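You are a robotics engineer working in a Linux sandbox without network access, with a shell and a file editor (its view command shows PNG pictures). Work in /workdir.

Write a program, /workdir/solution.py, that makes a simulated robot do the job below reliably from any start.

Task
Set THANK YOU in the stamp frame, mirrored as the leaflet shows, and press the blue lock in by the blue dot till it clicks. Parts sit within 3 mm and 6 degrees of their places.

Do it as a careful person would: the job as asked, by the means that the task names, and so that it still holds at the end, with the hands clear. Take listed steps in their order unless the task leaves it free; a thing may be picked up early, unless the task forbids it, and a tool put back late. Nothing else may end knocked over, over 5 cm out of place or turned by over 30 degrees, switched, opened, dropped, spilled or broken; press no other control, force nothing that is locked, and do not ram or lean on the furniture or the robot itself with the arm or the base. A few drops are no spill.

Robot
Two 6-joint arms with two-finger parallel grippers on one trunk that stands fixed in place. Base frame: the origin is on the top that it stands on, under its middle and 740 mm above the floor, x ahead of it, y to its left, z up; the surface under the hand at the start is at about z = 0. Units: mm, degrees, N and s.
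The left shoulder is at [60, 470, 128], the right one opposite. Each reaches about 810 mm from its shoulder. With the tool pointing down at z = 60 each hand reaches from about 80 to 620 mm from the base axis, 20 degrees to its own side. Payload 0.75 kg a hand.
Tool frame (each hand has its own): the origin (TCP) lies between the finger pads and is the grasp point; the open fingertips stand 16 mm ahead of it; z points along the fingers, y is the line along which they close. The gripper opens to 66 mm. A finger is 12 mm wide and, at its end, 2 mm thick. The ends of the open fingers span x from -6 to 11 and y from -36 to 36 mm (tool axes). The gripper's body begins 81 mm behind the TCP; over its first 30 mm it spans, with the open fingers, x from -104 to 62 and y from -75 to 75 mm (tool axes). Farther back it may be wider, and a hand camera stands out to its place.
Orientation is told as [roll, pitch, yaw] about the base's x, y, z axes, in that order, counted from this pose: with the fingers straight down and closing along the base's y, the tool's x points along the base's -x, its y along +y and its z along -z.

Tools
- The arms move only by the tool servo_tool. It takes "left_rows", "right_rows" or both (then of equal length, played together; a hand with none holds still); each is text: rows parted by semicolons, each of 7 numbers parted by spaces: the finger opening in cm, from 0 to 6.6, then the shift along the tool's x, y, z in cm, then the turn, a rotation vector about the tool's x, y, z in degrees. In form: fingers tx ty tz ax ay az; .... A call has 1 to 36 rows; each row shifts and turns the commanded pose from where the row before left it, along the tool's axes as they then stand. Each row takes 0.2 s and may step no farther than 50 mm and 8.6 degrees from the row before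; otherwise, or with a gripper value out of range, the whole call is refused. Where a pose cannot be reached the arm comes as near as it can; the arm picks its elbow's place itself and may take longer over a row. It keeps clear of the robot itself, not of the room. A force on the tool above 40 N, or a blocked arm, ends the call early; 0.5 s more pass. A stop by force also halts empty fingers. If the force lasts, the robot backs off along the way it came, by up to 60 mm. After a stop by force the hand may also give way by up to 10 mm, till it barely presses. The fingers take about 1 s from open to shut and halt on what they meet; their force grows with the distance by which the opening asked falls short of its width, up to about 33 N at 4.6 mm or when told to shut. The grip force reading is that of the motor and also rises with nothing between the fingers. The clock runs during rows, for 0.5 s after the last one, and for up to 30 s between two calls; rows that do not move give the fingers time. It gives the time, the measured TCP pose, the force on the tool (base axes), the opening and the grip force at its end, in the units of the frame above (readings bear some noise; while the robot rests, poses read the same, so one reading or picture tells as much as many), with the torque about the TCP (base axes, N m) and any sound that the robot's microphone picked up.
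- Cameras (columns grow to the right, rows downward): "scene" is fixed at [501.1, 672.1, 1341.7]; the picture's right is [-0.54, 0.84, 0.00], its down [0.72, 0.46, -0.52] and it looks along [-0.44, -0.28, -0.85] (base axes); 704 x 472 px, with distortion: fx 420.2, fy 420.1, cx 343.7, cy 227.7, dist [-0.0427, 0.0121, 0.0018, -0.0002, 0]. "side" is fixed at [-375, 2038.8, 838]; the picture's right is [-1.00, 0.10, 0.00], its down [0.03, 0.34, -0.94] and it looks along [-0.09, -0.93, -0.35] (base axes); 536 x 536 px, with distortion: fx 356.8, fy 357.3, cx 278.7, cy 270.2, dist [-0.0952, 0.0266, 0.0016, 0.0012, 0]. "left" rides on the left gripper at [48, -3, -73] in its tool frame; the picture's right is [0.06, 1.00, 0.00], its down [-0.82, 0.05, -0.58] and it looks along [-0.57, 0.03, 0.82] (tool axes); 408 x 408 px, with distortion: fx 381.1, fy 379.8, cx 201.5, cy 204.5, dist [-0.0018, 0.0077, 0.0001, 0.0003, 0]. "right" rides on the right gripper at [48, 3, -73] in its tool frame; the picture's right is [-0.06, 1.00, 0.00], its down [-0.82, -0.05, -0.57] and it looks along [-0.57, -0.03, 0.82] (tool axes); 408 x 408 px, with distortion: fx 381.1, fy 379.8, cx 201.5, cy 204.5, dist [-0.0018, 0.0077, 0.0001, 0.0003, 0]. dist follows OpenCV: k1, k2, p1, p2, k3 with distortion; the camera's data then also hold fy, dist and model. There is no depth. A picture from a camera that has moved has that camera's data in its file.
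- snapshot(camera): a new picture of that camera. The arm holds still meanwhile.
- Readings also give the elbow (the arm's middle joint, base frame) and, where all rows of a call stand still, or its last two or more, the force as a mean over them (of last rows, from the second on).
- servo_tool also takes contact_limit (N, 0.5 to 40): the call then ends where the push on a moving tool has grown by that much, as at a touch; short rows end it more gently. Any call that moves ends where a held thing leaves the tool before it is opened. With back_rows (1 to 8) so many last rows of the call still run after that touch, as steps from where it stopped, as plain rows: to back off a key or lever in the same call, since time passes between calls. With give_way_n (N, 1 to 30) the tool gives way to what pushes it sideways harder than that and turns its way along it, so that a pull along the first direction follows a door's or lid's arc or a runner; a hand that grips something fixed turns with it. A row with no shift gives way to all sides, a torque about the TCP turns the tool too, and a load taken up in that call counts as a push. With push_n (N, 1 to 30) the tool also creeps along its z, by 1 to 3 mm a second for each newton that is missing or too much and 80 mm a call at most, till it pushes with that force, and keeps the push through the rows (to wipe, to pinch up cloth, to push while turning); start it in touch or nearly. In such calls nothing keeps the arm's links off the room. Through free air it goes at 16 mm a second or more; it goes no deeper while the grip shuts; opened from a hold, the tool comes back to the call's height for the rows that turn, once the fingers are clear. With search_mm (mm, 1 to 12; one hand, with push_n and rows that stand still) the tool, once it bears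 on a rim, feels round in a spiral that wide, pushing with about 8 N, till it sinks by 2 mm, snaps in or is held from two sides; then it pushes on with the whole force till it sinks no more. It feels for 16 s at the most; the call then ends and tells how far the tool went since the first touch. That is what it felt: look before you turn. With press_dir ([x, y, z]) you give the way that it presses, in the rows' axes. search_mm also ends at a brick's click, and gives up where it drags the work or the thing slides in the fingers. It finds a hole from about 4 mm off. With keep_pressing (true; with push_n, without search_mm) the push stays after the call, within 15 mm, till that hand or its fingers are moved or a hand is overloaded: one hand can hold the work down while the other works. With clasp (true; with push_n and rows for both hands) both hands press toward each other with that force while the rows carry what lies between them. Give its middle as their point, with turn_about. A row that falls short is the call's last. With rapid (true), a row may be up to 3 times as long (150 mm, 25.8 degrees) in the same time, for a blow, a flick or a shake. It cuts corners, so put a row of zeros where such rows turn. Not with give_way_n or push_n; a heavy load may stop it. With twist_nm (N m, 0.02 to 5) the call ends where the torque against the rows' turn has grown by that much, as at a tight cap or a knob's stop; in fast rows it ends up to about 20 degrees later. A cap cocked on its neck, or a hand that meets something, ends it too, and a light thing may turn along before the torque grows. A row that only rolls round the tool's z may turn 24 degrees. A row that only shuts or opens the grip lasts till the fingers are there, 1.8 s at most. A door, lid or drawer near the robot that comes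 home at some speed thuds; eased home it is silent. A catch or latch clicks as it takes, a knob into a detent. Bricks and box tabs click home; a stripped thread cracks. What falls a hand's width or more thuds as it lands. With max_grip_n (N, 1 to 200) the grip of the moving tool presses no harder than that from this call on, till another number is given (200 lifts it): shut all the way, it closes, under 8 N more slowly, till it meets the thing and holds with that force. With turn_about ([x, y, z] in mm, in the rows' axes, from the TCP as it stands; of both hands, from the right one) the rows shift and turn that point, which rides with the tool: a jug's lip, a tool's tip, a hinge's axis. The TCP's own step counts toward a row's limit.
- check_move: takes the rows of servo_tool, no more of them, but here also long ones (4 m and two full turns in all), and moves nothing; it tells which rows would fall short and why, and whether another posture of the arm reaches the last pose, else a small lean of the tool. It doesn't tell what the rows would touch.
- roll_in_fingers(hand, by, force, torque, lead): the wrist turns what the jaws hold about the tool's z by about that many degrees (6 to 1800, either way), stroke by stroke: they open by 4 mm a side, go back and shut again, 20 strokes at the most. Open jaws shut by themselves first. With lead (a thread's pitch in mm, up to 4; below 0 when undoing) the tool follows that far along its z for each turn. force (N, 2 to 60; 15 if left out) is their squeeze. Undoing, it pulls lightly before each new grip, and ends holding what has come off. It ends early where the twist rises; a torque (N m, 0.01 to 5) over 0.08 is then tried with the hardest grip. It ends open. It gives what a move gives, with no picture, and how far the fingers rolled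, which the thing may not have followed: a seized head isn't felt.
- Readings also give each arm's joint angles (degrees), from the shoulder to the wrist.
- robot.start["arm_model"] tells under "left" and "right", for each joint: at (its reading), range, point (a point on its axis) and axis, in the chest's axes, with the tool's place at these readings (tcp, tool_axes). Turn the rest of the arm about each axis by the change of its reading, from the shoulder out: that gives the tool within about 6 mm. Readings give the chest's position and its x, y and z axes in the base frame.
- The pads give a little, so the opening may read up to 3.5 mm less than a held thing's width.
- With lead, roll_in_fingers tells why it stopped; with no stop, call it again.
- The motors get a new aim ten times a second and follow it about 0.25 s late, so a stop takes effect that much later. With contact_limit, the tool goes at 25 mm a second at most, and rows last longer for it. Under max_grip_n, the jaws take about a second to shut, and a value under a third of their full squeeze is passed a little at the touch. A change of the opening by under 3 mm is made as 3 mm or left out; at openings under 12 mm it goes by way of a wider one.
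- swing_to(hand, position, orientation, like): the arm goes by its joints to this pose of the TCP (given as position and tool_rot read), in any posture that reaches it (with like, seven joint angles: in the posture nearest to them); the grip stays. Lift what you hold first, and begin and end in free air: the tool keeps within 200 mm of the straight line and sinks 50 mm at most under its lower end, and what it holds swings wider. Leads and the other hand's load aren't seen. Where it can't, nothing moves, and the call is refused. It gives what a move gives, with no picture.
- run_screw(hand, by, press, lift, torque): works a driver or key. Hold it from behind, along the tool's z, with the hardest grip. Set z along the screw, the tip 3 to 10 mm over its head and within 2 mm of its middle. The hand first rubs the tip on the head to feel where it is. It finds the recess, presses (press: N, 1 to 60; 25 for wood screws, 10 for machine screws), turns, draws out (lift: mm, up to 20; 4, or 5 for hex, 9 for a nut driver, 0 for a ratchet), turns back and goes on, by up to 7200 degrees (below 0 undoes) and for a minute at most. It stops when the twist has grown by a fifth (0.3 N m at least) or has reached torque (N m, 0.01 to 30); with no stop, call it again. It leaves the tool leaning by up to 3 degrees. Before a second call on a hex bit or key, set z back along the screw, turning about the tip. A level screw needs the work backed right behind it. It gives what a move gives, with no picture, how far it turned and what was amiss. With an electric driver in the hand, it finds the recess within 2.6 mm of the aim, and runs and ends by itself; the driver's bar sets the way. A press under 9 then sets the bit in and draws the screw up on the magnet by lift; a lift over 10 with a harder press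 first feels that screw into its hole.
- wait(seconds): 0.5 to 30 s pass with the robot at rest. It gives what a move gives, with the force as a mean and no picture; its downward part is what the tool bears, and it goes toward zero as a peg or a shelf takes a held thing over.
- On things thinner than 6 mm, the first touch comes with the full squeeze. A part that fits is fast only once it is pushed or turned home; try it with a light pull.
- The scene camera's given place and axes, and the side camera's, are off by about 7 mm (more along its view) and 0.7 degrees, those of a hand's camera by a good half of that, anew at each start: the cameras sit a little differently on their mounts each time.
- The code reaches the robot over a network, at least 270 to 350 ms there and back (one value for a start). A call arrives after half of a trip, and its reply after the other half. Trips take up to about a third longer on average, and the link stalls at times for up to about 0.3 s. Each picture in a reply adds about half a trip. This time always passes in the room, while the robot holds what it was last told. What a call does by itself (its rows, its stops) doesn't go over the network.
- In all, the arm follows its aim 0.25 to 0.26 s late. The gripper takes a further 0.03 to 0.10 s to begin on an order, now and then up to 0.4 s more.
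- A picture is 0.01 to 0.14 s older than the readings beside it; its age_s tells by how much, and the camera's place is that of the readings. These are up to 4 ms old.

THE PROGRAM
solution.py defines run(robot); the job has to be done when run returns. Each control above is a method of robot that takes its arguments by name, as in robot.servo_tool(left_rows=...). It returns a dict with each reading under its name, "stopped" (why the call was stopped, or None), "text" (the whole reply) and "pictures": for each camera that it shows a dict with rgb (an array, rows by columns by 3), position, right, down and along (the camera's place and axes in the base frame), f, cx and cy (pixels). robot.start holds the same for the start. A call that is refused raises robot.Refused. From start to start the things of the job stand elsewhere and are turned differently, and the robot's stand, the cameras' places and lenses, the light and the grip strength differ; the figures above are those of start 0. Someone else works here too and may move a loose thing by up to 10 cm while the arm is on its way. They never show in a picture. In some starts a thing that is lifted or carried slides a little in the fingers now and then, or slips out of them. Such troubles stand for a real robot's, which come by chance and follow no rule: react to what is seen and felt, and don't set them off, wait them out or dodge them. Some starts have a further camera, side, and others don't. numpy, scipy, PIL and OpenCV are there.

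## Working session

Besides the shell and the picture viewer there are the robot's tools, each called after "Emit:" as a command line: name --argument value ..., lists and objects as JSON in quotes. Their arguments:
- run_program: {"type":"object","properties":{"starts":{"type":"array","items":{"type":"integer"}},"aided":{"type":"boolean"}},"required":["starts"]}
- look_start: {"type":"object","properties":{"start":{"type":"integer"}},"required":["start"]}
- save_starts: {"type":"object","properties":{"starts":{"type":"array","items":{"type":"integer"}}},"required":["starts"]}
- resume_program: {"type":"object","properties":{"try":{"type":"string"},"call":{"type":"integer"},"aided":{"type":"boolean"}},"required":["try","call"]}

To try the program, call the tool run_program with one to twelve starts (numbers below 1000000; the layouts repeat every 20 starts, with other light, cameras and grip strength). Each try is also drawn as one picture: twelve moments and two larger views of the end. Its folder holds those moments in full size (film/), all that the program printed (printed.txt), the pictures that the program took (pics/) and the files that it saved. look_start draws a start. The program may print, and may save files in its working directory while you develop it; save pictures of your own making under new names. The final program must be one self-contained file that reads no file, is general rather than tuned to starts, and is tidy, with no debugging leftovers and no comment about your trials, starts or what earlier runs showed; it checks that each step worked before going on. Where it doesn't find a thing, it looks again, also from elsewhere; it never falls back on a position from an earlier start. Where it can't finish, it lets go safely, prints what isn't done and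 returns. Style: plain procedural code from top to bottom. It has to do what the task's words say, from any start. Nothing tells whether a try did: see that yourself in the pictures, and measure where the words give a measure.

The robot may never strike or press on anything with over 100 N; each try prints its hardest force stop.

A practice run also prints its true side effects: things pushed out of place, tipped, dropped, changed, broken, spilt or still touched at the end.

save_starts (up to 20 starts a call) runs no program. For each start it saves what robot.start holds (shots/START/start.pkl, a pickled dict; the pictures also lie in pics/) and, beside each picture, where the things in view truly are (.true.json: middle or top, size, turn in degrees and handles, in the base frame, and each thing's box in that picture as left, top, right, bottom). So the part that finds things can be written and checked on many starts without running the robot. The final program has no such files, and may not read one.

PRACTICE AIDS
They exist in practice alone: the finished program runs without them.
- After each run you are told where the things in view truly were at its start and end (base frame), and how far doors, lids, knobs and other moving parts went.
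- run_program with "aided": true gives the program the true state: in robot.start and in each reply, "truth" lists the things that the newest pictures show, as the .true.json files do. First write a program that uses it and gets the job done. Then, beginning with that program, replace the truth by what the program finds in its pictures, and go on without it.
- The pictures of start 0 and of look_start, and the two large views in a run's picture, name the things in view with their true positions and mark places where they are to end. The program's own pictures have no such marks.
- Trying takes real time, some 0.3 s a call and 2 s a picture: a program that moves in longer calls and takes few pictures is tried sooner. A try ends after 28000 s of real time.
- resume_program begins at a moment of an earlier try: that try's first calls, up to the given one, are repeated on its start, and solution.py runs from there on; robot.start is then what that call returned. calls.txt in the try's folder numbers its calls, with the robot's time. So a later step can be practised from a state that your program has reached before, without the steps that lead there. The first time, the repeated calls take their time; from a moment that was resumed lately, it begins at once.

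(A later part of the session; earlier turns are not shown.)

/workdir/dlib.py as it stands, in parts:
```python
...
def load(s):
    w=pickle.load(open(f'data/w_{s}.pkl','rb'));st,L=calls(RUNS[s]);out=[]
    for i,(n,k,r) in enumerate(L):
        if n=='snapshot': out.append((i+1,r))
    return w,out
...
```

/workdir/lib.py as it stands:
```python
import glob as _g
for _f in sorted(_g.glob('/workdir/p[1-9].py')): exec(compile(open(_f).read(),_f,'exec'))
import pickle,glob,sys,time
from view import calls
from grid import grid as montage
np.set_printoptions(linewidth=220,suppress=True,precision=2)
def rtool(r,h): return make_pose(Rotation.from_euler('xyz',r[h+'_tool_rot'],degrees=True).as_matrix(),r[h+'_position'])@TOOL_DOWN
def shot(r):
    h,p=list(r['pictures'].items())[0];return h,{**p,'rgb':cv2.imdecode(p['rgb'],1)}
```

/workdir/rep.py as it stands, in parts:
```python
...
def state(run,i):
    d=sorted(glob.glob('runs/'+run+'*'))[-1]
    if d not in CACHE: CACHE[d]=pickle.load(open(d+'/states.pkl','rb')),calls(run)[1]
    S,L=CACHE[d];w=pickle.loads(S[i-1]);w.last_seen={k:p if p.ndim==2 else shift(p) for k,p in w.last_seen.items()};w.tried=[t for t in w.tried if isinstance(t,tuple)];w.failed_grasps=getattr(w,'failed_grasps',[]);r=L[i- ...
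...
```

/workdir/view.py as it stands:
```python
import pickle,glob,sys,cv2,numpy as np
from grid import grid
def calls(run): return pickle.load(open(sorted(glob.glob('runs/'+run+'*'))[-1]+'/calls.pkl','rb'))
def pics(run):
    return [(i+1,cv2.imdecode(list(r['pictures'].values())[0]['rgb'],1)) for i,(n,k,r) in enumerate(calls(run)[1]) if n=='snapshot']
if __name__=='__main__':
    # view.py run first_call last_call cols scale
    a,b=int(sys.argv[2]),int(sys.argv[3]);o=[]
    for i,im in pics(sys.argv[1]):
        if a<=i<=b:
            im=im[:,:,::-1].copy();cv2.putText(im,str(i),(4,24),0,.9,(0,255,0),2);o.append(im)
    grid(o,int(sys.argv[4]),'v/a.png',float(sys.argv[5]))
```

```bash
cd /workdir && cat tr.py; python - <<'E'
from dlib import *
for run,ids in [('016_start46',[290,309,329,350,359,374,389,408,415]),('016_start48',[240,257,275,285,302,321,343,351]),('016_start44',[344,361,386,394])]:
    L=calls(run)[1]
    for i in ids:
        for j in range(i-1,i-12,-1):
            r=L[j][2]
            t=[t for t in (r.get('truth') or []) if 'lock' in t['name']] if isinstance(r,dict) else []
            if t: print(run,j+1,{k:v for k,v in t[0].items() if k not in('box','boxes')});break
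E
```

```text
# tr.py RUN T,H,spacer,lock,frame,board call... : truth at calls
import sys
from view import calls
L=calls(sys.argv[1])[1]
ids=[]
for a in sys.argv[3:]:
    if '-' in a: lo,hi=map(int,a.split('-'));ids+=[i+1 for i,l in enumerate(L) if l[0]=='snapshot' and lo<=i+1<=hi]
    else: ids.append(int(a))
def short(n):
    w=n.split()
    return w[1].upper() if w[0]=='letter' else w[0] if w[0]=='spacer' else w[-1]
want=sys.argv[2].split(',')
for i in ids:
    t=L[i-1][2].get('truth');t=t['things'] if isinstance(t,dict) else t
    s='; '.join(('%s %s y%s t%s'%(short(x['name']),x['centre'],x.get('yaw'),x.get('tilt'))).replace('.0','').replace(', ',' ') for x in sorted(t or [],key=lambda x:x['name']) if short(x['name']) in want or want==['all'])
    if s: print(i,s)
016_start46 290 {'name': 'letter u block', 'centre': [279.0, 107.0, 44.0], 'size': [21.0, 28.0, 35.0], 'yaw': -90.0, 'tilt': 1, 'foot_top_z': [27.0, 62.0]}
016_start46 309 {'name': 'letter u block', 'centre': [282.0, 102.0, 41.0], 'size': [21.0, 28.0, 35.0], 'yaw': -90.0, 'tilt': 0, 'foot_top_z': [24.0, 59.0]}
016_start46 329 {'name': 'letter u block', 'centre': [282.0, 102.0, 41.0], 'size': [21.0, 28.0, 35.0], 'yaw': -90.0, 'tilt': 0, 'foot_top_z': [24.0, 59.0]}
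016_start46 350 {'name': 'letter u block', 'centre': [280.0, 101.0, 41.0], 'size': [21.0, 28.0, 35.0], 'yaw': -90.0, 'tilt': 0, 'foot_top_z': [24.0, 59.0]}
016_start46 359 {'name': 'letter u block', 'centre': [281.0, 101.0, 41.0], 'size': [21.0, 28.0, 35.0], 'yaw': -90.0, 'tilt': 0, 'foot_top_z': [24.0, 59.0]}
016_start46 374 {'name': 'letter u block', 'centre': [282.0, 101.0, 41.0], 'size': [21.0, 28.0, 35.0], 'yaw': -91.0, 'tilt': 0, 'foot_top_z': [24.0, 59.0]}
016_start46 389 {'name': 'letter u block', 'centre': [282.0, 101.0, 41.0], 'size': [21.0, 28.0, 35.0], 'yaw': -91.0, 'tilt': 0, 'foot_top_z': [24.0, 59.0]}
016_start46 408 {'name': 'letter u block', 'centre': [281.0, 101.0, 41.0], 'size': [21.0, 28.0, 35.0], 'yaw': -91.0, 'tilt': 0, 'foot_top_z': [24.0, 59.0]}
016_start46 415 {'name': 'letter u block', 'centre': [282.0, 101.0, 41.0], 'size': [21.0, 28.0, 35.0], 'yaw': -91.0, 'tilt': 0, 'foot_top_z': [24.0, 59.0]}
016_start48 240 {'name': 'letter u block', 'centre': [281.0, 101.0, 41.0], 'size': [21.0, 28.0, 35.0], 'yaw': -89.0, 'tilt': 0, 'foot_top_z': [24.0, 59.0]}
016_start48 257 {'name': 'letter u block', 'centre': [281.0, 101.0, 41.0], 'size': [21.0, 28.0, 35.0], 'yaw': -89.0, 'tilt': 0, 'foot_top_z': [24.0, 59.0]}
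016_start48 275 {'name': 'letter u block', 'centre': [281.0, 101.0, 41.0], 'size': [21.0, 28.0, 35.0], 'yaw': -89.0, 'tilt': 0, 'foot_top_z': [24.0, 59.0]}
016_start48 285 {'name': 'letter u block', 'centre': [281.0, 101.0, 41.0], 'size': [21.0, 28.0, 35.0], 'yaw': -89.0, 'tilt': 0, 'foot_top_z': [24.0, 59.0]}
016_start48 302 {'name': 'letter u block', 'centre': [282.0, 107.0, 41.0], 'size': [21.0, 28.0, 35.0], 'yaw': -90.0, 'tilt': 0, 'foot_top_z': [24.0, 59.0]}
016_start48 321 {'name': 'letter u block', 'centre': [282.0, 107.0, 41.0], 'size': [21.0, 28.0, 35.0], 'yaw': -90.0, 'tilt': 0, 'foot_top_z': [24.0, 59.0]}
016_start48 343 {'name': 'letter u block', 'centre': [282.0, 105.0, 41.0], 'size': [21.0, 28.0, 35.0], 'yaw': -91.0, 'tilt': 0, 'foot_top_z': [24.0, 59.0]}
016_start48 351 {'name': 'letter u block', 'centre': [282.0, 103.0, 41.0], 'size': [21.0, 28.0, 35.0], 'yaw': -91.0, 'tilt': 0, 'foot_top_z': [24.0, 59.0]}
016_start44 344 {'name': 'letter u block', 'centre': [284.0, 99.0, 41.0], 'size': [21.0, 28.0, 35.0], 'yaw': -91.0, 'tilt': 0, 'foot_top_z': [24.0, 59.0]}
016_start44 361 {'name': 'letter u block', 'centre': [284.0, 99.0, 41.0], 'size': [21.0, 28.0, 35.0], 'yaw': -91.0, 'tilt': 0, 'foot_top_z': [24.0, 59.0]}
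016_start44 386 {'name': 'letter u block', 'centre': [284.0, 98.0, 41.0], 'size': [21.0, 28.0, 35.0], 'yaw': -91.0, 'tilt': 0, 'foot_top_z': [24.0, 59.0]}
016_start44 394 {'name': 'letter u block', 'centre': [284.0, 98.0, 41.0], 'size': [21.0, 28.0, 35.0], 'yaw': -91.0, 'tilt': 0, 'foot_top_z': [24.0, 59.0]}
```

```bash
cd /workdir && python tr.py 016_start46 lock 296 311 331 350 359 374 389 408 410; python tr.py 016_start48 lock 244 257 275 285 302 321 343 345;  python tr.py 016_start44 lock 344 361 386 388; python - <<'E'
import json,glob
for s in range(20):
    seen={}
    for f in glob.glob('shots/%d/pics/*.true.json'%s)+glob.glob('shots/%d/*.true.json'%s):
        t=json.load(open(f));t=t['things'] if isinstance(t,dict) else t
        for x in t:
            if x['name'] in('type lock','spacer block'): seen[x['name']]=(x['centre'],x.get('yaw'),x.get('tilt'),x['size'])
    print(s,seen)
E
```

```text
296 lock [477 153 20] y1 t90
311 lock [425 67 20] y86 t90
331 lock [425 269 27] y59 t180
350 lock [280 121 39] y-91 t180
359 lock [281 119 39] y-90 t180
374 lock [464 226 20] y56 t90
389 lock [324 269 27] y-121 t0
408 lock [281 120 40] y89 t0
410 lock [281 120 40] y89 t0
244 lock [404 -1 20] y82 t90
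257 lock [425 268 27] y60 t180
275 lock [280 120 39] y-89 t180
285 lock [281 119 39] y-89 t180
302 lock [442 265 20] y76 t90
321 lock [423 269 27] y-120 t0
343 lock [282 124 40] y-91 t0
345 lock [282 124 40] y-91 t0
344 lock [415 46 20] y-100 t90
361 lock [305 268 27] y39 t0
386 lock [284 118 40] y89 t0
388 lock [284 118 40] y89 t0
0 {'spacer block': ([445.0, 99.0, 26.0], 57.0, 0, [12.0, 28.0, 28.0]), 'type lock': ([421.0, -30.0, 20.0], 109.0, 90, [16.0, 28.0, 29.0])}
1 {'spacer block': ([362.0, 29.0, 26.0], 95.0, 0, [12.0, 28.0, 28.0]), 'type lock': ([456.0, 46.0, 20.0], 22.0, 90, [16.0, 28.0, 29.0])}
2 {'spacer block': ([414.0, -19.0, 26.0], -118.0, 0, [12.0, 28.0, 28.0]), 'type lock': ([430.0, 89.0, 20.0], 30.0, 90, [16.0, 28.0, 29.0])}
3 {'spacer block': ([397.0, -72.0, 26.0], 16.0, 0, [12.0, 28.0, 28.0]), 'type lock': ([386.0, 83.0, 20.0], 145.0, 90, [16.0, 28.0, 29.0])}
4 {'spacer block': ([374.0, -237.0, 26.0], -87.0, 0, [12.0, 28.0, 28.0]), 'type lock': ([414.0, 49.0, 20.0], -96.0, 90, [16.0, 28.0, 29.0])}
5 {'spacer block': ([487.0, 196.0, 26.0], 144.0, 0, [12.0, 28.0, 28.0]), 'type lock': ([433.0, -10.0, 20.0], 113.0, 90, [16.0, 28.0, 29.0])}
6 {'spacer block': ([401.0, -87.0, 26.0], 178.0, 0, [12.0, 28.0, 28.0]), 'type lock': ([477.0, 153.0, 20.0], 1.0, 90, [16.0, 28.0, 29.0])}
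7 {'spacer block': ([442.0, -45.0, 26.0], -102.0, 0, [12.0, 28.0, 28.0]), 'type lock': ([508.0, -57.0, 14.0], 0.0, 119, [16.0, 28.0, 29.0])}
8 {'spacer block': ([425.0, 140.0, 26.0], 97.0, 0, [12.0, 28.0, 28.0]), 'type lock': ([404.0, -1.0, 20.0], 78.0, 90, [16.0, 28.0, 29.0])}
9 {'spacer block': ([388.0, 129.0, 26.0], 80.0, 0, [12.0, 28.0, 28.0]), 'type lock': ([423.0, -46.0, 20.0], -93.0, 90, [16.0, 28.0, 29.0])}
10 {'spacer block': ([386.0, -75.0, 26.0], -32.0, 0, [12.0, 28.0, 28.0]), 'type lock': ([481.0, 113.0, 20.0], -24.0, 90, [16.0, 28.0, 29.0])}
11 {'spacer block': ([361.0, -215.0, 26.0], 141.0, 0, [12.0, 28.0, 28.0]), 'type lock': ([419.0, 75.0, 20.0], 77.0, 90, [16.0, 28.0, 29.0])}
12 {'spacer block': ([422.0, 68.0, 26.0], 86.0, 0, [12.0, 28.0, 28.0]), 'type lock': ([425.0, -42.0, 20.0], 170.0, 90, [16.0, 28.0, 29.0])}
13 {'spacer block': ([363.0, 38.0, 26.0], -166.0, 0, [12.0, 28.0, 28.0]), 'type lock': ([392.0, 82.0, 20.0], -118.0, 90, [16.0, 28.0, 29.0])}
14 {'type lock': ([482.0, 121.0, 20.0], -26.0, 90, [16.0, 28.0, 29.0])}
15 {'spacer block': ([513.0, -9.0, 19.0], 96.0, 67, [12.0, 28.0, 28.0]), 'type lock': ([452.0, -21.0, 20.0], 168.0, 90, [16.0, 28.0, 29.0])}
16 {'spacer block': ([370.0, 46.0, 26.0], 36.0, 0, [12.0, 28.0, 28.0]), 'type lock': ([475.0, 75.0, 20.0], 162.0, 90, [16.0, 28.0, 29.0])}
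17 {'spacer block': ([426.0, 62.0, 26.0], -111.0, 0, [12.0, 28.0, 28.0]), 'type lock': ([391.0, -4.0, 20.0], 174.0, 90, [16.0, 28.0, 29.0])}
18 {'spacer block': ([455.0, 124.0, 26.0], -15.0, 0, [12.0, 28.0, 28.0]), 'type lock': ([466.0, 10.0, 20.0], -91.0, 90, [16.0, 28.0, 29.0])}
19 {'spacer block': ([396.0, -256.0, 14.0], -144.0, 0, [12.0, 28.0, 28.0]), 'type lock': ([458.0, 38.0, 20.0], -137.0, 90, [16.0, 28.0, 29.0])}
```

```bash
cd /workdir && python - <<'E'
from rep import *
o=[]
for run,lo,hi in [('016_start46',331,335),('016_start46',389,393),('016_start48',257,261),('016_start48',321,325)]:
    ids=[i+1 for i,l in enumerate(calls(run)[1]) if l[0]=='snapshot' and lo<=i+1<=hi]
    for i in ids[:2]:
        w,v,r=state(run,i);im=v.rgb[...,::-1].copy();cv2.putText(im,run[-2:]+':%d'%i,(4,24),0,.8,(0,255,0),2);o.append(im)
montage(o,4,'v/a.png',1)
E
```

```text
(no output)
```

View /workdir/v/a.png

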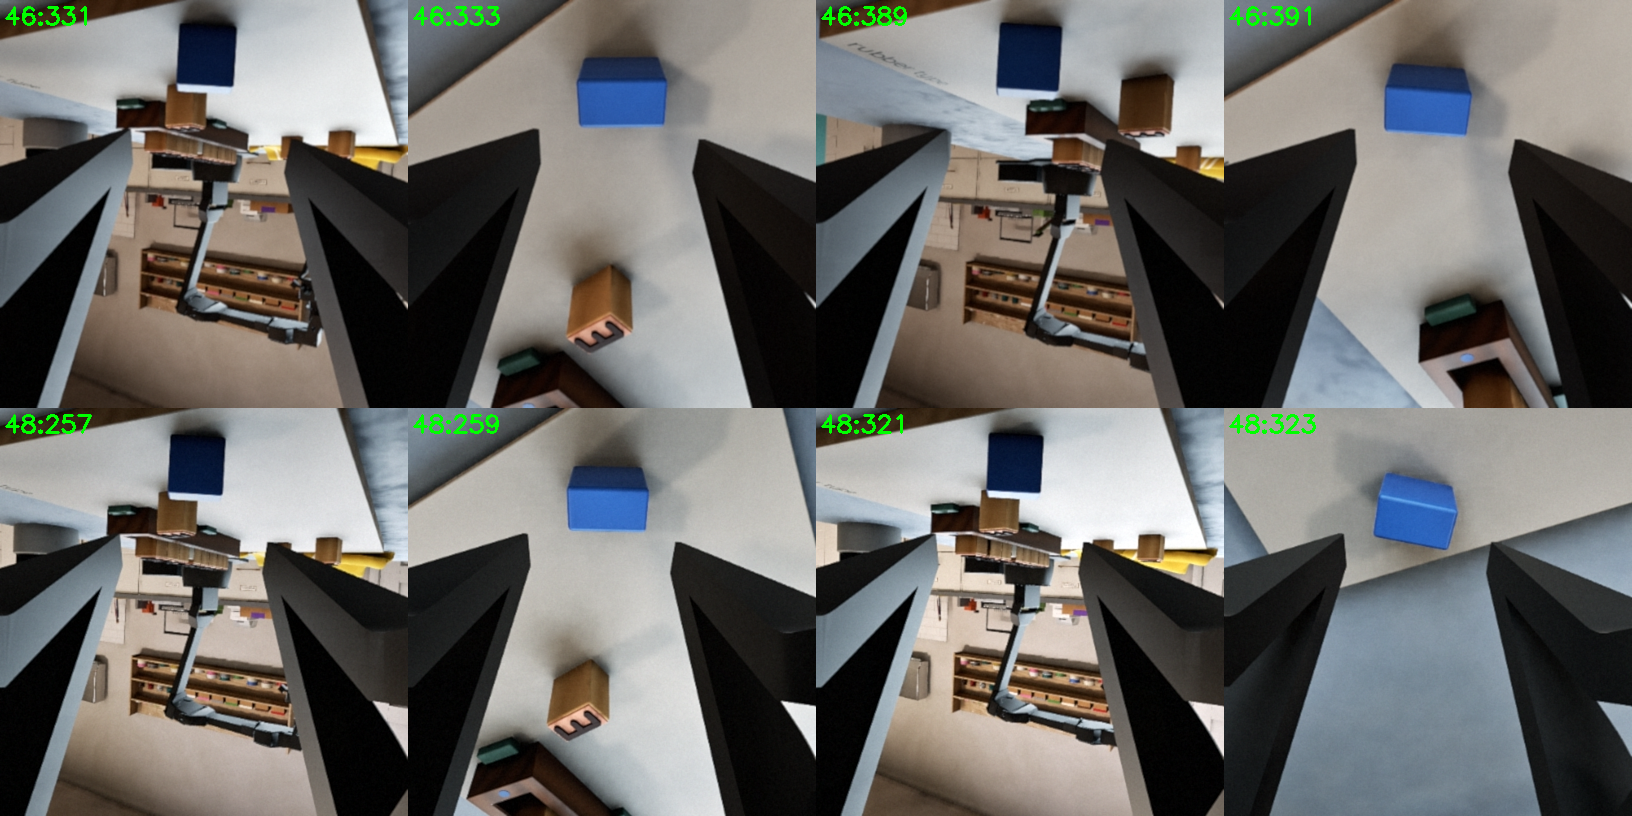

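Emit:
run_program --starts '[50,51,52,54,55,56,57,58,59,47,61,63]' --aided true

```text
start 50: the program ran to its end; ended at 730 s after 348 calls; force stops 0; side effects: none; picture: runs/017_start50/film.png
truly, at the start (base frame, mm): letter u block middle [355.0, 245.0, 29.0], turned -86.0 degrees; letter o block middle [404.0, -255.0, 17.0], turned 85.0 degrees; letter y block middle [402.0, -130.0, 29.0], turned -173.0 degrees; spacer block middle [386.0, -75.0, 26.0], turned -32.0 degrees; letter k block middle [328.0, -276.0, 10.0], turned -179.0 degrees; letter n block middle [297.0, 290.0, 29.0], turned -74.0 degrees; letter a block middle [487.0, -55.0, 29.0], turned 94.0 degrees; letter h block middle [423.0, 37.0, 29.0], turned -164.0 degrees; letter t block middle [421.0, -41.0, 29.0], turned -180.0 degrees; type lock middle [481.0, 113.0, 20.0], turned -24.0 degrees; letter e block middle [360.0, 180.0, 29.0], turned -82.0 degrees; stamp frame middle [280.0, 30.0, 25.0], turned -90.0 degrees; type board middle [355.0, 30.0, 10.0], turned -90.0 degrees; letter l block middle [360.0, -120.0, 29.0], turned -82.0 degrees; letter w block middle [435.0, -85.0, 29.0], turned -86.0 degrees; leaflet middle [630.0, 86.0, 133.0], turned -92.0 degrees
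truly, at the end (base frame, mm): letter u block middle [282.0, 101.0, 41.0], turned -90.0 degrees; letter o block middle [281.0, 78.0, 41.0], turned 90.0 degrees; letter y block middle [282.0, 54.0, 41.0], turned -90.0 degrees; spacer block middle [281.0, 37.0, 38.0], turned 90.0 degrees; letter k block middle [281.0, 21.0, 41.0], turned -90.0 degrees; letter n block middle [281.0, 1.0, 41.0], turned 90.0 degrees; letter a block middle [281.0, -22.0, 41.0], turned -90.0 degrees; letter h block middle [280.0, -44.0, 41.0], turned 90.0 degrees; letter t block middle [281.0, -63.0, 41.0], turned -90.0 degrees; type lock middle [282.0, 121.0, 39.0], turned 89.0 degrees; yellow tea towel middle [363.0, -392.0, 8.0], its own corners [[211.0, -347.0, 1.0], [213.0, -478.0, 1.0], [258.0, -437.0, 6.0], [424.0, -284.0, 1.0]], 35% lying open; letter e block middle [360.0, 180.0, 29.0], turned -82.0 degrees; orange t-shirt middle [131.0, 728.0, 32.0], its own corners (two of the hem, then the upper outer ends) [[136.0, 649.0, 1.0], [127.0, 721.0, 1.0], [229.0, 777.0, 1.0], [54.0, 673.0, 1.0]], the middle of its top edge [153.0, 812.0, 5.0], 20% lying open; letter l block middle [360.0, -120.0, 29.0], turned -82.0 degrees; letter w block middle [435.0, -85.0, 29.0], turned -86.0 degrees
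THANK YOU is set and the lock has clicked.
calls 348 pics 115 cpu 89

start 51: the program ran to its end; ended at 1002 s after 466 calls; force stops 0; side effects: none; picture: runs/017_start51/film.png
truly, at the start (base frame, mm): letter u block middle [468.0, 195.0, 29.0], turned 65.0 degrees; letter o block middle [484.0, 9.0, 29.0], turned 109.0 degrees; letter y block middle [360.0, -170.0, 29.0], turned -78.0 degrees; spacer block middle [361.0, -215.0, 26.0], turned 141.0 degrees; letter k block middle [166.0, -68.0, 10.0], turned -122.0 degrees; letter n block middle [305.0, 210.0, 29.0], turned -52.0 degrees; letter a block middle [428.0, -155.0, 29.0], turned -29.0 degrees; letter h block middle [516.0, 120.0, 14.0], turned 88.0 degrees; letter t block middle [376.0, 259.0, 29.0], turned -170.0 degrees; type lock middle [419.0, 75.0, 20.0], turned 77.0 degrees; letter e block middle [360.0, 180.0, 29.0], turned -82.0 degrees; letter l block middle [360.0, -120.0, 29.0], turned -82.0 degrees; stamp frame middle [280.0, 30.0, 25.0], turned -90.0 degrees; letter w block middle [435.0, -85.0, 29.0], turned -86.0 degrees; type board middle [355.0, 30.0, 10.0], turned -90.0 degrees; leaflet middle [637.0, 39.0, 133.0], turned -90.0 degrees
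truly, at the end (base frame, mm): letter u block middle [280.0, 100.0, 41.0], turned -90.0 degrees; letter o block middle [281.0, 77.0, 41.0], turned 90.0 degrees; letter y block middle [280.0, 53.0, 41.0], turned -90.0 degrees; spacer block middle [280.0, 35.0, 38.0], turned -90.0 degrees; letter k block middle [280.0, 20.0, 41.0], turned -90.0 degrees; letter n block middle [280.0, -1.0, 41.0], turned -90.0 degrees; letter a block middle [280.0, -24.0, 41.0], turned -90.0 degrees; letter h block middle [280.0, -46.0, 41.0], turned 90.0 degrees; letter t block middle [280.0, -65.0, 41.0], turned -90.0 degrees; type lock middle [280.0, 120.0, 39.0], turned 90.0 degrees; yellow tea towel middle [363.0, -392.0, 8.0], its own corners [[211.0, -347.0, 1.0], [213.0, -478.0, 1.0], [258.0, -437.0, 6.0], [424.0, -284.0, 1.0]], 35% lying open; letter e block middle [360.0, 179.0, 29.0], turned -82.0 degrees; orange t-shirt middle [131.0, 728.0, 32.0], its own corners (two of the hem, then the upper outer ends) [[136.0, 649.0, 1.0], [127.0, 721.0, 1.0], [229.0, 777.0, 1.0], [54.0, 673.0, 1.0]], the middle of its top edge [153.0, 812.0, 5.0], 20% lying open; letter l block middle [360.0, -121.0, 29.0], turned -82.0 degrees; letter w block middle [435.0, -86.0, 29.0], turned -86.0 degrees
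THANK YOU is set and the lock has clicked.
calls 466 pics 157 cpu 124

start 52: the program ran to its end; ended at 830 s after 399 calls; force stops 1, the hardest at 44 N; side effects: none; picture: runs/017_start52/film.png
truly, at the start (base frame, mm): letter u block middle [374.0, 319.0, 17.0], turned 29.0 degrees; letter o block middle [436.0, -150.0, 29.0], turned -150.0 degrees; letter y block middle [366.0, -278.0, 12.0], turned -25.0 degrees; spacer block middle [422.0, 68.0, 26.0], turned 86.0 degrees; letter k block middle [219.0, -59.0, 29.0], turned 98.0 degrees; letter n block middle [285.0, 245.0, 29.0], turned -95.0 degrees; letter a block middle [369.0, -60.0, 29.0], turned -20.0 degrees; letter h block middle [485.0, 119.0, 29.0], turned 123.0 degrees; letter t block middle [371.0, 116.0, 29.0], turned 11.0 degrees; type lock middle [425.0, -42.0, 20.0], turned 170.0 degrees; letter e block middle [360.0, 180.0, 29.0], turned -82.0 degrees; letter l block middle [360.0, -120.0, 29.0], turned -82.0 degrees; stamp frame middle [280.0, 30.0, 25.0], turned -90.0 degrees; type board middle [355.0, 30.0, 10.0], turned -90.0 degrees; letter w block middle [435.0, -85.0, 29.0], turned -86.0 degrees; leaflet middle [637.0, 96.0, 133.0], turned -90.0 degrees
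truly, at the end (base frame, mm): letter u block middle [282.0, 101.0, 41.0], turned -91.0 degrees; letter o block middle [282.0, 78.0, 41.0], turned -91.0 degrees; letter y block middle [282.0, 54.0, 41.0], turned -91.0 degrees; letter k block middle [281.0, 21.0, 41.0], turned -91.0 degrees; letter n block middle [281.0, 0.0, 41.0], turned 89.0 degrees; letter a block middle [281.0, -23.0, 41.0], turned -91.0 degrees; letter h block middle [280.0, -45.0, 41.0], turned -91.0 degrees; letter t block middle [280.0, -64.0, 41.0], turned -91.0 degrees; type lock middle [283.0, 121.0, 39.0], turned 89.0 degrees; yellow tea towel middle [363.0, -392.0, 8.0], its own corners [[211.0, -347.0, 1.0], [213.0, -478.0, 1.0], [258.0, -437.0, 6.0], [424.0, -284.0, 1.0]], 35% lying open; letter e block middle [360.0, 179.0, 29.0], turned -82.0 degrees; orange t-shirt middle [131.0, 728.0, 32.0], its own corners (two of the hem, then the upper outer ends) [[135.0, 649.0, 1.0], [127.0, 721.0, 1.0], [229.0, 777.0, 1.0], [54.0, 673.0, 1.0]], the middle of its top edge [153.0, 812.0, 5.0], 20% lying open; letter l block middle [360.0, -121.0, 29.0], turned -82.0 degrees; letter w block middle [435.0, -86.0, 29.0], turned -86.0 degrees
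THANK YOU is set and the lock has clicked.
calls 399 pics 135 cpu 101

start 54: the program ran to its end; ended at 1990 s after 884 calls; force stops 5, the hardest at 40 N; side effects: none; picture: runs/017_start54/film.png
truly, at the start (base frame, mm): letter u block middle [446.0, 173.0, 29.0], turned 3.0 degrees; letter o block middle [443.0, 20.0, 29.0], turned 169.0 degrees; letter y block middle [351.0, -22.0, 29.0], turned 3.0 degrees; spacer block middle [451.0, -26.0, 26.0], turned -60.0 degrees; letter k block middle [184.0, -144.0, 10.0], turned -179.0 degrees; letter n block middle [331.0, 230.0, 29.0], turned -12.0 degrees; letter a block middle [367.0, -165.0, 29.0], turned -113.0 degrees; letter h block middle [470.0, -162.0, 29.0], turned 2.0 degrees; letter t block middle [405.0, 98.0, 29.0], turned -31.0 degrees; type lock middle [482.0, 121.0, 20.0], turned -26.0 degrees; letter l block middle [360.0, -120.0, 29.0], turned -82.0 degrees; letter e block middle [360.0, 180.0, 29.0], turned -82.0 degrees; letter w block middle [435.0, -85.0, 29.0], turned -86.0 degrees; stamp frame middle [280.0, 30.0, 25.0], turned -90.0 degrees; type board middle [355.0, 30.0, 10.0], turned -90.0 degrees; yellow tea towel middle [363.0, -392.0, 8.0], its own corners [[211.0, -347.0, 1.0], [213.0, -478.0, 1.0], [258.0, -437.0, 6.0], [424.0, -284.0, 1.0]], 35% lying open
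truly, at the end (base frame, mm): letter u block middle [446.0, 173.0, 29.0], turned 3.0 degrees; letter o block middle [443.0, 20.0, 29.0], turned 169.0 degrees; letter y block middle [351.0, -22.0, 29.0], turned 3.0 degrees; spacer block middle [451.0, -26.0, 26.0], turned -60.0 degrees; letter k block middle [402.0, 265.0, 29.0], turned -140.0 degrees; letter n block middle [279.0, 1.0, 41.0], turned 90.0 degrees; letter a block middle [279.0, -22.0, 41.0], turned -90.0 degrees; letter h block middle [279.0, -44.0, 41.0], turned -90.0 degrees; letter t block middle [278.0, -64.0, 41.0], turned -90.0 degrees; type lock middle [483.0, 121.0, 20.0], turned -26.0 degrees; yellow tea towel middle [363.0, -392.0, 8.0], its own corners [[211.0, -347.0, 1.0], [213.0, -478.0, 1.0], [258.0, -437.0, 6.0], [424.0, -284.0, 1.0]], 35% lying open; letter e block middle [360.0, 180.0, 29.0], turned -82.0 degrees; orange t-shirt middle [131.0, 728.0, 32.0], its own corners (two of the hem, then the upper outer ends) [[136.0, 649.0, 1.0], [127.0, 721.0, 1.0], [229.0, 777.0, 1.0], [54.0, 673.0, 1.0]], the middle of its top edge [153.0, 812.0, 5.0], 20% lying open; letter l block middle [360.0, -120.0, 29.0], turned -82.0 degrees; letter w block middle [435.0, -85.0, 29.0], turned -86.0 degrees
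Not done: not set: K, spacer, Y, O, U, lock
calls 884 pics 338 cpu 276

start 55: the program ran to its end; ended at 1085 s after 502 calls; force stops 4, the hardest at 40 N; side effects: none; picture: runs/017_start55/film.png
truly, at the start (base frame, mm): letter u block middle [472.0, 74.0, 29.0], turned 53.0 degrees; letter o block middle [512.0, -87.0, 17.0], turned 180.0 degrees; letter y block middle [370.0, -226.0, 29.0], turned 12.0 degrees; spacer block middle [513.0, -9.0, 19.0], turned 96.0 degrees; letter k block middle [218.0, -99.0, 29.0], turned 0.0 degrees; letter n block middle [299.0, 257.0, 29.0], turned -171.0 degrees; letter a block middle [465.0, 165.0, 29.0], turned -80.0 degrees; letter h block middle [430.0, 114.0, 29.0], turned 92.0 degrees; letter t block middle [385.0, 241.0, 29.0], turned -36.0 degrees; type lock middle [452.0, -21.0, 20.0], turned 168.0 degrees; letter e block middle [360.0, 180.0, 29.0], turned -82.0 degrees; letter l block middle [360.0, -120.0, 29.0], turned -82.0 degrees; letter w block middle [435.0, -85.0, 29.0], turned -86.0 degrees; stamp frame middle [280.0, 30.0, 25.0], turned -90.0 degrees; type board middle [355.0, 30.0, 10.0], turned -90.0 degrees; yellow tea towel middle [363.0, -392.0, 8.0], its own corners [[211.0, -347.0, 1.0], [213.0, -478.0, 1.0], [258.0, -437.0, 6.0], [424.0, -284.0, 1.0]], 35% lying open
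truly, at the end (base frame, mm): letter u block middle [275.0, 100.0, 41.0], turned -91.0 degrees; letter o block middle [275.0, 77.0, 41.0], turned 89.0 degrees; letter y block middle [274.0, 53.0, 41.0], turned -91.0 degrees; spacer block middle [274.0, 36.0, 38.0], turned -91.0 degrees; letter k block middle [274.0, 20.0, 41.0], turned -91.0 degrees; letter n block middle [273.0, 0.0, 41.0], turned 89.0 degrees; letter a block middle [273.0, -23.0, 41.0], turned -91.0 degrees; letter h block middle [273.0, -45.0, 41.0], turned -91.0 degrees; letter t block middle [272.0, -64.0, 41.0], turned -91.0 degrees; type lock middle [275.0, 120.0, 39.0], turned -91.0 degrees; yellow tea towel middle [363.0, -392.0, 8.0], its own corners [[211.0, -347.0, 1.0], [213.0, -478.0, 1.0], [258.0, -437.0, 6.0], [424.0, -284.0, 1.0]], 35% lying open; letter e block middle [357.0, 178.0, 29.0], turned -83.0 degrees; orange t-shirt middle [131.0, 728.0, 32.0], its own corners (two of the hem, then the upper outer ends) [[136.0, 649.0, 1.0], [127.0, 721.0, 1.0], [229.0, 777.0, 1.0], [54.0, 673.0, 1.0]], the middle of its top edge [153.0, 812.0, 5.0], 20% lying open; letter l block middle [353.0, -122.0, 29.0], turned -83.0 degrees; letter w block middle [421.0, -88.0, 29.0], turned -72.0 degrees
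THANK YOU is set and the lock has clicked.
calls 502 pics 174 cpu 126

start 56: the program ran to its end; ended at 797 s after 350 calls; force stops 0; side effects: none; picture: runs/017_start56/film.png
truly, at the start (base frame, mm): letter u block middle [382.0, 232.0, 29.0], turned -10.0 degrees; letter o block middle [364.0, -210.0, 29.0], turned 80.0 degrees; letter y block middle [512.0, -70.0, 16.0], turned 180.0 degrees; spacer block middle [370.0, 46.0, 26.0], turned 36.0 degrees; letter k block middle [195.0, -214.0, 17.0], turned 72.0 degrees; letter n block middle [304.0, 232.0, 29.0], turned -75.0 degrees; letter a block middle [464.0, 166.0, 29.0], turned 125.0 degrees; letter h block middle [446.0, -8.0, 29.0], turned 161.0 degrees; letter t block middle [433.0, 106.0, 29.0], turned 2.0 degrees; type lock middle [475.0, 75.0, 20.0], turned 162.0 degrees; letter l block middle [360.0, -120.0, 29.0], turned -82.0 degrees; letter w block middle [435.0, -85.0, 29.0], turned -86.0 degrees; stamp frame middle [280.0, 30.0, 25.0], turned -90.0 degrees; type board middle [355.0, 30.0, 10.0], turned -90.0 degrees; letter e block middle [360.0, 180.0, 29.0], turned -82.0 degrees; leaflet middle [625.0, 30.0, 133.0], turned -90.0 degrees
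truly, at the end (base frame, mm): letter u block middle [279.0, 101.0, 41.0], turned -90.0 degrees; letter o block middle [279.0, 78.0, 41.0], turned -90.0 degrees; letter y block middle [279.0, 54.0, 41.0], turned -90.0 degrees; spacer block middle [279.0, 36.0, 38.0], turned -90.0 degrees; letter k block middle [279.0, 21.0, 41.0], turned -90.0 degrees; letter n block middle [279.0, 0.0, 41.0], turned -90.0 degrees; letter a block middle [279.0, -23.0, 41.0], turned -90.0 degrees; letter h block middle [279.0, -45.0, 41.0], turned 90.0 degrees; letter t block middle [279.0, -64.0, 41.0], turned -90.0 degrees; type lock middle [279.0, 121.0, 39.0], turned 90.0 degrees; yellow tea towel middle [363.0, -392.0, 8.0], its own corners [[211.0, -347.0, 1.0], [213.0, -478.0, 1.0], [258.0, -437.0, 6.0], [424.0, -284.0, 1.0]], 35% lying open; letter e block middle [360.0, 180.0, 29.0], turned -82.0 degrees; orange t-shirt middle [131.0, 728.0, 32.0], its own corners (two of the hem, then the upper outer ends) [[136.0, 649.0, 1.0], [127.0, 721.0, 1.0], [229.0, 777.0, 1.0], [54.0, 673.0, 1.0]], the middle of its top edge [153.0, 812.0, 5.0], 20% lying open; letter l block middle [360.0, -120.0, 29.0], turned -82.0 degrees; letter w block middle [435.0, -85.0, 29.0], turned -86.0 degrees
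THANK YOU is set and the lock has clicked.
calls 350 pics 123 cpu 90

start 57: the program ran to its end; ended at 1072 s after 519 calls; force stops 1, the hardest at 45 N; side effects: none; picture: runs/017_start57/film.png
truly, at the start (base frame, mm): letter u block middle [474.0, 182.0, 29.0], turned 78.0 degrees; letter o block middle [383.0, -194.0, 29.0], turned -147.0 degrees; letter y block middle [517.0, 67.0, 12.0], turned 73.0 degrees; spacer block middle [426.0, 62.0, 26.0], turned -111.0 degrees; letter k block middle [273.0, -270.0, 10.0], turned -138.0 degrees; letter n block middle [290.0, 210.0, 29.0], turned -86.0 degrees; letter a block middle [481.0, -118.0, 29.0], turned -79.0 degrees; letter h block middle [452.0, -24.0, 29.0], turned 136.0 degrees; letter t block middle [455.0, 120.0, 29.0], turned -169.0 degrees; type lock middle [391.0, -4.0, 20.0], turned 174.0 degrees; letter l block middle [360.0, -120.0, 29.0], turned -82.0 degrees; letter e block middle [360.0, 180.0, 29.0], turned -82.0 degrees; stamp frame middle [280.0, 30.0, 25.0], turned -90.0 degrees; letter w block middle [435.0, -85.0, 29.0], turned -86.0 degrees; type board middle [355.0, 30.0, 10.0], turned -90.0 degrees; leaflet middle [632.0, 40.0, 133.0], turned -90.0 degrees
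truly, at the end (base frame, mm): letter u block middle [282.0, 101.0, 41.0], turned -90.0 degrees; letter o block middle [282.0, 78.0, 41.0], turned -90.0 degrees; letter y block middle [282.0, 54.0, 41.0], turned -90.0 degrees; spacer block middle [281.0, 37.0, 38.0], turned -90.0 degrees; letter k block middle [281.0, 21.0, 41.0], turned -90.0 degrees; letter n block middle [281.0, 0.0, 41.0], turned -90.0 degrees; letter a block middle [282.0, -23.0, 41.0], turned -90.0 degrees; letter h block middle [281.0, -45.0, 41.0], turned 90.0 degrees; letter t block middle [282.0, -64.0, 41.0], turned -90.0 degrees; type lock middle [281.0, 121.0, 39.0], turned 90.0 degrees; yellow tea towel middle [363.0, -392.0, 8.0], its own corners [[211.0, -347.0, 1.0], [213.0, -478.0, 1.0], [258.0, -437.0, 6.0], [424.0, -284.0, 1.0]], 35% lying open; letter e block middle [360.0, 180.0, 29.0], turned -82.0 degrees; orange t-shirt middle [131.0, 728.0, 32.0], its own corners (two of the hem, then the upper outer ends) [[136.0, 649.0, 1.0], [127.0, 721.0, 1.0], [229.0, 777.0, 1.0], [54.0, 673.0, 1.0]], the middle of its top edge [153.0, 812.0, 5.0], 20% lying open; letter l block middle [360.0, -120.0, 29.0], turned -82.0 degrees; letter w block middle [435.0, -85.0, 29.0], turned -86.0 degrees
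THANK YOU is set and the lock has clicked.
calls 519 pics 177 cpu 138

start 58: the program ran to its end; ended at 1362 s after 657 calls; force stops 0; side effects: none; picture: runs/017_start58/film.png
truly, at the start (base frame, mm): letter u block middle [415.0, 10.0, 29.0], turned 2.0 degrees; letter o block middle [437.0, -156.0, 29.0], turned 78.0 degrees; letter y block middle [436.0, 70.0, 29.0], turned -101.0 degrees; spacer block middle [455.0, 124.0, 26.0], turned -15.0 degrees; letter k block middle [247.0, -130.0, 29.0], turned -145.0 degrees; letter n block middle [178.0, 59.0, 11.0], turned -176.0 degrees; letter a block middle [401.0, 120.0, 29.0], turned 119.0 degrees; letter h block middle [470.0, 196.0, 29.0], turned -129.0 degrees; letter t block middle [366.0, 298.0, 29.0], turned 126.0 degrees; type lock middle [466.0, 10.0, 20.0], turned -91.0 degrees; letter l block middle [360.0, -120.0, 29.0], turned -82.0 degrees; letter w block middle [435.0, -85.0, 29.0], turned -86.0 degrees; stamp frame middle [280.0, 30.0, 25.0], turned -90.0 degrees; type board middle [355.0, 30.0, 10.0], turned -90.0 degrees; letter e block middle [360.0, 180.0, 29.0], turned -82.0 degrees; leaflet middle [623.0, 25.0, 133.0], turned -86.0 degrees
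truly, at the end (base frame, mm): letter u block middle [280.0, 101.0, 46.0], turned -91.0 degrees; letter o block middle [283.0, 78.0, 41.0], turned -91.0 degrees; letter y block middle [282.0, 54.0, 41.0], turned -91.0 degrees; spacer block middle [282.0, 37.0, 38.0], turned -91.0 degrees; letter k block middle [281.0, 21.0, 41.0], turned -91.0 degrees; letter n block middle [280.0, 1.0, 41.0], turned -91.0 degrees; letter a block middle [280.0, -22.0, 41.0], turned -91.0 degrees; letter h block middle [280.0, -44.0, 41.0], turned -91.0 degrees; letter t block middle [279.0, -63.0, 41.0], turned -91.0 degrees; type lock middle [284.0, 121.0, 39.0], turned 88.0 degrees; yellow tea towel middle [363.0, -392.0, 8.0], its own corners [[211.0, -347.0, 1.0], [213.0, -478.0, 1.0], [258.0, -437.0, 6.0], [424.0, -284.0, 1.0]], 35% lying open; letter e block middle [360.0, 180.0, 29.0], turned -82.0 degrees; orange t-shirt middle [131.0, 728.0, 32.0], its own corners (two of the hem, then the upper outer ends) [[136.0, 649.0, 1.0], [127.0, 721.0, 1.0], [229.0, 777.0, 1.0], [54.0, 673.0, 1.0]], the middle of its top edge [153.0, 812.0, 5.0], 20% lying open; letter l block middle [360.0, -120.0, 29.0], turned -82.0 degrees; letter w block middle [435.0, -85.0, 29.0], turned -86.0 degrees
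Not done: not set: U
calls 657 pics 231 cpu 174

start 59: the program ran to its end; ended at 780 s after 379 calls; force stops 0; side effects: none; picture: runs/017_start59/film.png
truly, at the start (base frame, mm): letter u block middle [383.0, 88.0, 29.0], turned -94.0 degrees; letter o block middle [438.0, -164.0, 29.0], turned 28.0 degrees; letter y block middle [449.0, 180.0, 29.0], turned 132.0 degrees; spacer block middle [396.0, -256.0, 14.0], turned -144.0 degrees; letter k block middle [228.0, -134.0, 29.0], turned 174.0 degrees; letter n block middle [319.0, 256.0, 29.0], turned 149.0 degrees; letter a block middle [352.0, 318.0, 17.0], turned -154.0 degrees; letter h block middle [517.0, -81.0, 17.0], turned 0.0 degrees; letter t block middle [513.0, 141.0, 13.0], turned 180.0 degrees; type lock middle [458.0, 38.0, 20.0], turned -137.0 degrees; letter l block middle [360.0, -120.0, 29.0], turned -82.0 degrees; letter w block middle [435.0, -85.0, 29.0], turned -86.0 degrees; stamp frame middle [280.0, 30.0, 25.0], turned -90.0 degrees; type board middle [355.0, 30.0, 10.0], turned -90.0 degrees; letter e block middle [360.0, 180.0, 29.0], turned -82.0 degrees; leaflet middle [625.0, 30.0, 133.0], turned -90.0 degrees
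truly, at the end (base frame, mm): letter u block middle [279.0, 101.0, 41.0], turned -90.0 degrees; letter o block middle [279.0, 78.0, 41.0], turned 90.0 degrees; letter y block middle [279.0, 54.0, 41.0], turned -90.0 degrees; spacer block middle [279.0, 36.0, 38.0], turned -90.0 degrees; letter k block middle [279.0, 21.0, 41.0], turned -90.0 degrees; letter n block middle [279.0, 0.0, 41.0], turned -90.0 degrees; letter a block middle [279.0, -23.0, 41.0], turned -90.0 degrees; letter h block middle [279.0, -45.0, 41.0], turned 90.0 degrees; letter t block middle [279.0, -64.0, 41.0], turned -90.0 degrees; type lock middle [279.0, 121.0, 39.0], turned 90.0 degrees; yellow tea towel middle [363.0, -392.0, 8.0], its own corners [[211.0, -347.0, 1.0], [213.0, -478.0, 1.0], [258.0, -437.0, 6.0], [424.0, -284.0, 1.0]], 35% lying open; letter e block middle [360.0, 180.0, 29.0], turned -82.0 degrees; orange t-shirt middle [131.0, 728.0, 32.0], its own corners (two of the hem, then the upper outer ends) [[136.0, 649.0, 1.0], [127.0, 721.0, 1.0], [229.0, 777.0, 1.0], [54.0, 673.0, 1.0]], the middle of its top edge [153.0, 812.0, 5.0], 20% lying open; letter l block middle [360.0, -120.0, 29.0], turned -82.0 degrees; letter w block middle [435.0, -85.0, 29.0], turned -86.0 degrees
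THANK YOU is set and the lock has clicked.
calls 379 pics 129 cpu 97

start 47: the program ran to its end; ended at 759 s after 357 calls; force stops 0; side effects: none; picture: runs/017_start47/film.png
truly, at the start (base frame, mm): letter u block middle [379.0, 327.0, 11.0], turned 55.0 degrees; letter o block middle [386.0, -216.0, 29.0], turned 45.0 degrees; letter y block middle [424.0, 197.0, 29.0], turned 108.0 degrees; spacer block middle [442.0, -45.0, 26.0], turned -102.0 degrees; letter k block middle [222.0, -194.0, 29.0], turned 19.0 degrees; letter n block middle [301.0, 342.0, 11.0], turned 14.0 degrees; letter a block middle [490.0, 137.0, 29.0], turned -144.0 degrees; letter h block middle [473.0, 184.0, 29.0], turned 167.0 degrees; letter t block middle [391.0, 122.0, 29.0], turned 36.0 degrees; type lock middle [508.0, -57.0, 14.0], turned 0.0 degrees; stamp frame middle [280.0, 30.0, 25.0], turned -90.0 degrees; letter l block middle [360.0, -120.0, 29.0], turned -82.0 degrees; letter e block middle [360.0, 180.0, 29.0], turned -82.0 degrees; type board middle [355.0, 30.0, 10.0], turned -90.0 degrees; letter w block middle [435.0, -85.0, 29.0], turned -86.0 degrees; leaflet middle [632.0, -24.0, 133.0], turned -91.0 degrees
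truly, at the end (base frame, mm): letter u block middle [282.0, 101.0, 41.0], turned -91.0 degrees; letter o block middle [282.0, 78.0, 41.0], turned 89.0 degrees; letter y block middle [281.0, 54.0, 41.0], turned -91.0 degrees; spacer block middle [281.0, 36.0, 38.0], turned 89.0 degrees; letter k block middle [281.0, 21.0, 41.0], turned -91.0 degrees; letter n block middle [281.0, 0.0, 41.0], turned -91.0 degrees; letter a block middle [281.0, -23.0, 41.0], turned -91.0 degrees; letter h block middle [281.0, -45.0, 41.0], turned 89.0 degrees; letter t block middle [281.0, -64.0, 41.0], turned -91.0 degrees; type lock middle [282.0, 121.0, 39.0], turned 89.0 degrees; yellow tea towel middle [363.0, -392.0, 8.0], its own corners [[211.0, -347.0, 1.0], [213.0, -478.0, 1.0], [258.0, -437.0, 6.0], [424.0, -284.0, 1.0]], 35% lying open; letter e block middle [360.0, 180.0, 29.0], turned -82.0 degrees; orange t-shirt middle [131.0, 728.0, 32.0], its own corners (two of the hem, then the upper outer ends) [[136.0, 649.0, 1.0], [127.0, 721.0, 1.0], [229.0, 777.0, 1.0], [54.0, 673.0, 1.0]], the middle of its top edge [153.0, 812.0, 5.0], 20% lying open; letter l block middle [360.0, -120.0, 29.0], turned -82.0 degrees; letter w block middle [435.0, -85.0, 29.0], turned -86.0 degrees
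THANK YOU is set and the lock has clicked.
calls 357 pics 125 cpu 94

start 61: the program ran to its end; ended at 849 s after 416 calls; force stops 0; side effects: none; picture: runs/017_start61/film.png
truly, at the start (base frame, mm): letter u block middle [383.0, 224.0, 29.0], turned -175.0 degrees; letter o block middle [446.0, -190.0, 29.0], turned 15.0 degrees; letter y block middle [492.0, -1.0, 29.0], turned 155.0 degrees; spacer block middle [362.0, 29.0, 26.0], turned 95.0 degrees; letter k block middle [203.0, -79.0, 17.0], turned -8.0 degrees; letter n block middle [285.0, 293.0, 29.0], turned 28.0 degrees; letter a block middle [418.0, 134.0, 29.0], turned 23.0 degrees; letter h block middle [446.0, 187.0, 29.0], turned -34.0 degrees; letter t block middle [494.0, 100.0, 29.0], turned 12.0 degrees; type lock middle [456.0, 46.0, 20.0], turned 22.0 degrees; letter e block middle [360.0, 180.0, 29.0], turned -82.0 degrees; letter l block middle [360.0, -120.0, 29.0], turned -82.0 degrees; letter w block middle [435.0, -85.0, 29.0], turned -86.0 degrees; stamp frame middle [280.0, 30.0, 25.0], turned -90.0 degrees; type board middle [355.0, 30.0, 10.0], turned -90.0 degrees; leaflet middle [625.0, 30.0, 133.0], turned -90.0 degrees
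truly, at the end (base frame, mm): letter u block middle [282.0, 101.0, 41.0], turned -90.0 degrees; letter o block middle [282.0, 78.0, 41.0], turned 90.0 degrees; letter y block middle [282.0, 54.0, 41.0], turned -90.0 degrees; spacer block middle [282.0, 37.0, 38.0], turned -90.0 degrees; letter k block middle [282.0, 21.0, 41.0], turned -90.0 degrees; letter n block middle [282.0, 0.0, 41.0], turned 90.0 degrees; letter a block middle [282.0, -23.0, 41.0], turned -90.0 degrees; letter h block middle [281.0, -45.0, 41.0], turned -90.0 degrees; letter t block middle [282.0, -64.0, 41.0], turned -90.0 degrees; type lock middle [282.0, 121.0, 39.0], turned 90.0 degrees; yellow tea towel middle [363.0, -392.0, 8.0], its own corners [[211.0, -347.0, 1.0], [213.0, -478.0, 1.0], [258.0, -437.0, 6.0], [424.0, -284.0, 1.0]], 35% lying open; letter e block middle [360.0, 180.0, 29.0], turned -82.0 degrees; orange t-shirt middle [131.0, 728.0, 32.0], its own corners (two of the hem, then the upper outer ends) [[136.0, 649.0, 1.0], [127.0, 721.0, 1.0], [229.0, 777.0, 1.0], [54.0, 673.0, 1.0]], the middle of its top edge [153.0, 812.0, 5.0], 20% lying open; letter l block middle [360.0, -120.0, 29.0], turned -82.0 degrees; letter w block middle [435.0, -85.0, 29.0], turned -86.0 degrees
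THANK YOU is set and the lock has clicked.
calls 416 pics 142 cpu 107

start 63: the program ran to its end; ended at 1613 s after 814 calls; force stops 0; side effects: none; picture: runs/017_start63/film.png
truly, at the start (base frame, mm): letter u block middle [355.0, 245.0, 29.0], turned -86.0 degrees; letter o block middle [367.0, 33.0, 29.0], turned 158.0 degrees; letter y block middle [407.0, -187.0, 29.0], turned -137.0 degrees; spacer block middle [397.0, -72.0, 26.0], turned 16.0 degrees; letter k block middle [342.0, -36.0, 29.0], turned 42.0 degrees; letter n block middle [230.0, 8.0, 29.0], turned 178.0 degrees; letter a block middle [361.0, 333.0, 12.0], turned 38.0 degrees; letter h block middle [428.0, -23.0, 29.0], turned -120.0 degrees; letter t block middle [472.0, 85.0, 29.0], turned -80.0 degrees; type lock middle [386.0, 83.0, 20.0], turned 145.0 degrees; letter l block middle [360.0, -120.0, 29.0], turned -82.0 degrees; letter e block middle [360.0, 180.0, 29.0], turned -82.0 degrees; letter w block middle [435.0, -85.0, 29.0], turned -86.0 degrees; stamp frame middle [280.0, 30.0, 25.0], turned -90.0 degrees; type board middle [355.0, 30.0, 10.0], turned -90.0 degrees; leaflet middle [622.0, -49.0, 133.0], turned -90.0 degrees
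truly, at the end (base frame, mm): letter u block middle [284.0, 80.0, 41.0], turned -90.0 degrees; letter o block middle [284.0, 57.0, 41.0], turned 90.0 degrees; letter y block middle [284.0, 33.0, 41.0], turned -90.0 degrees; spacer block middle [285.0, 15.0, 38.0], turned -90.0 degrees; letter k block middle [285.0, 0.0, 41.0], turned -90.0 degrees; letter n block middle [285.0, -21.0, 41.0], turned 90.0 degrees; letter a block middle [285.0, -44.0, 41.0], turned -90.0 degrees; letter h block middle [285.0, -66.0, 41.0], turned -90.0 degrees; letter t block middle [285.0, -85.0, 41.0], turned -90.0 degrees; type lock middle [284.0, 100.0, 39.0], turned -90.0 degrees; yellow tea towel middle [363.0, -392.0, 8.0], its own corners [[211.0, -347.0, 1.0], [213.0, -478.0, 1.0], [258.0, -437.0, 6.0], [424.0, -284.0, 1.0]], 35% lying open; letter e block middle [361.0, 161.0, 29.0], turned -81.0 degrees; letter l block middle [366.0, -140.0, 29.0], turned -81.0 degrees; orange t-shirt middle [131.0, 728.0, 32.0], its own corners (two of the hem, then the upper outer ends) [[136.0, 649.0, 1.0], [127.0, 721.0, 1.0], [229.0, 777.0, 1.0], [54.0, 673.0, 1.0]], the middle of its top edge [153.0, 812.0, 5.0], 20% lying open; letter w block middle [440.0, -103.0, 29.0], turned -85.0 degrees
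THANK YOU is set and the lock has clicked.
calls 814 pics 258 cpu 216
```

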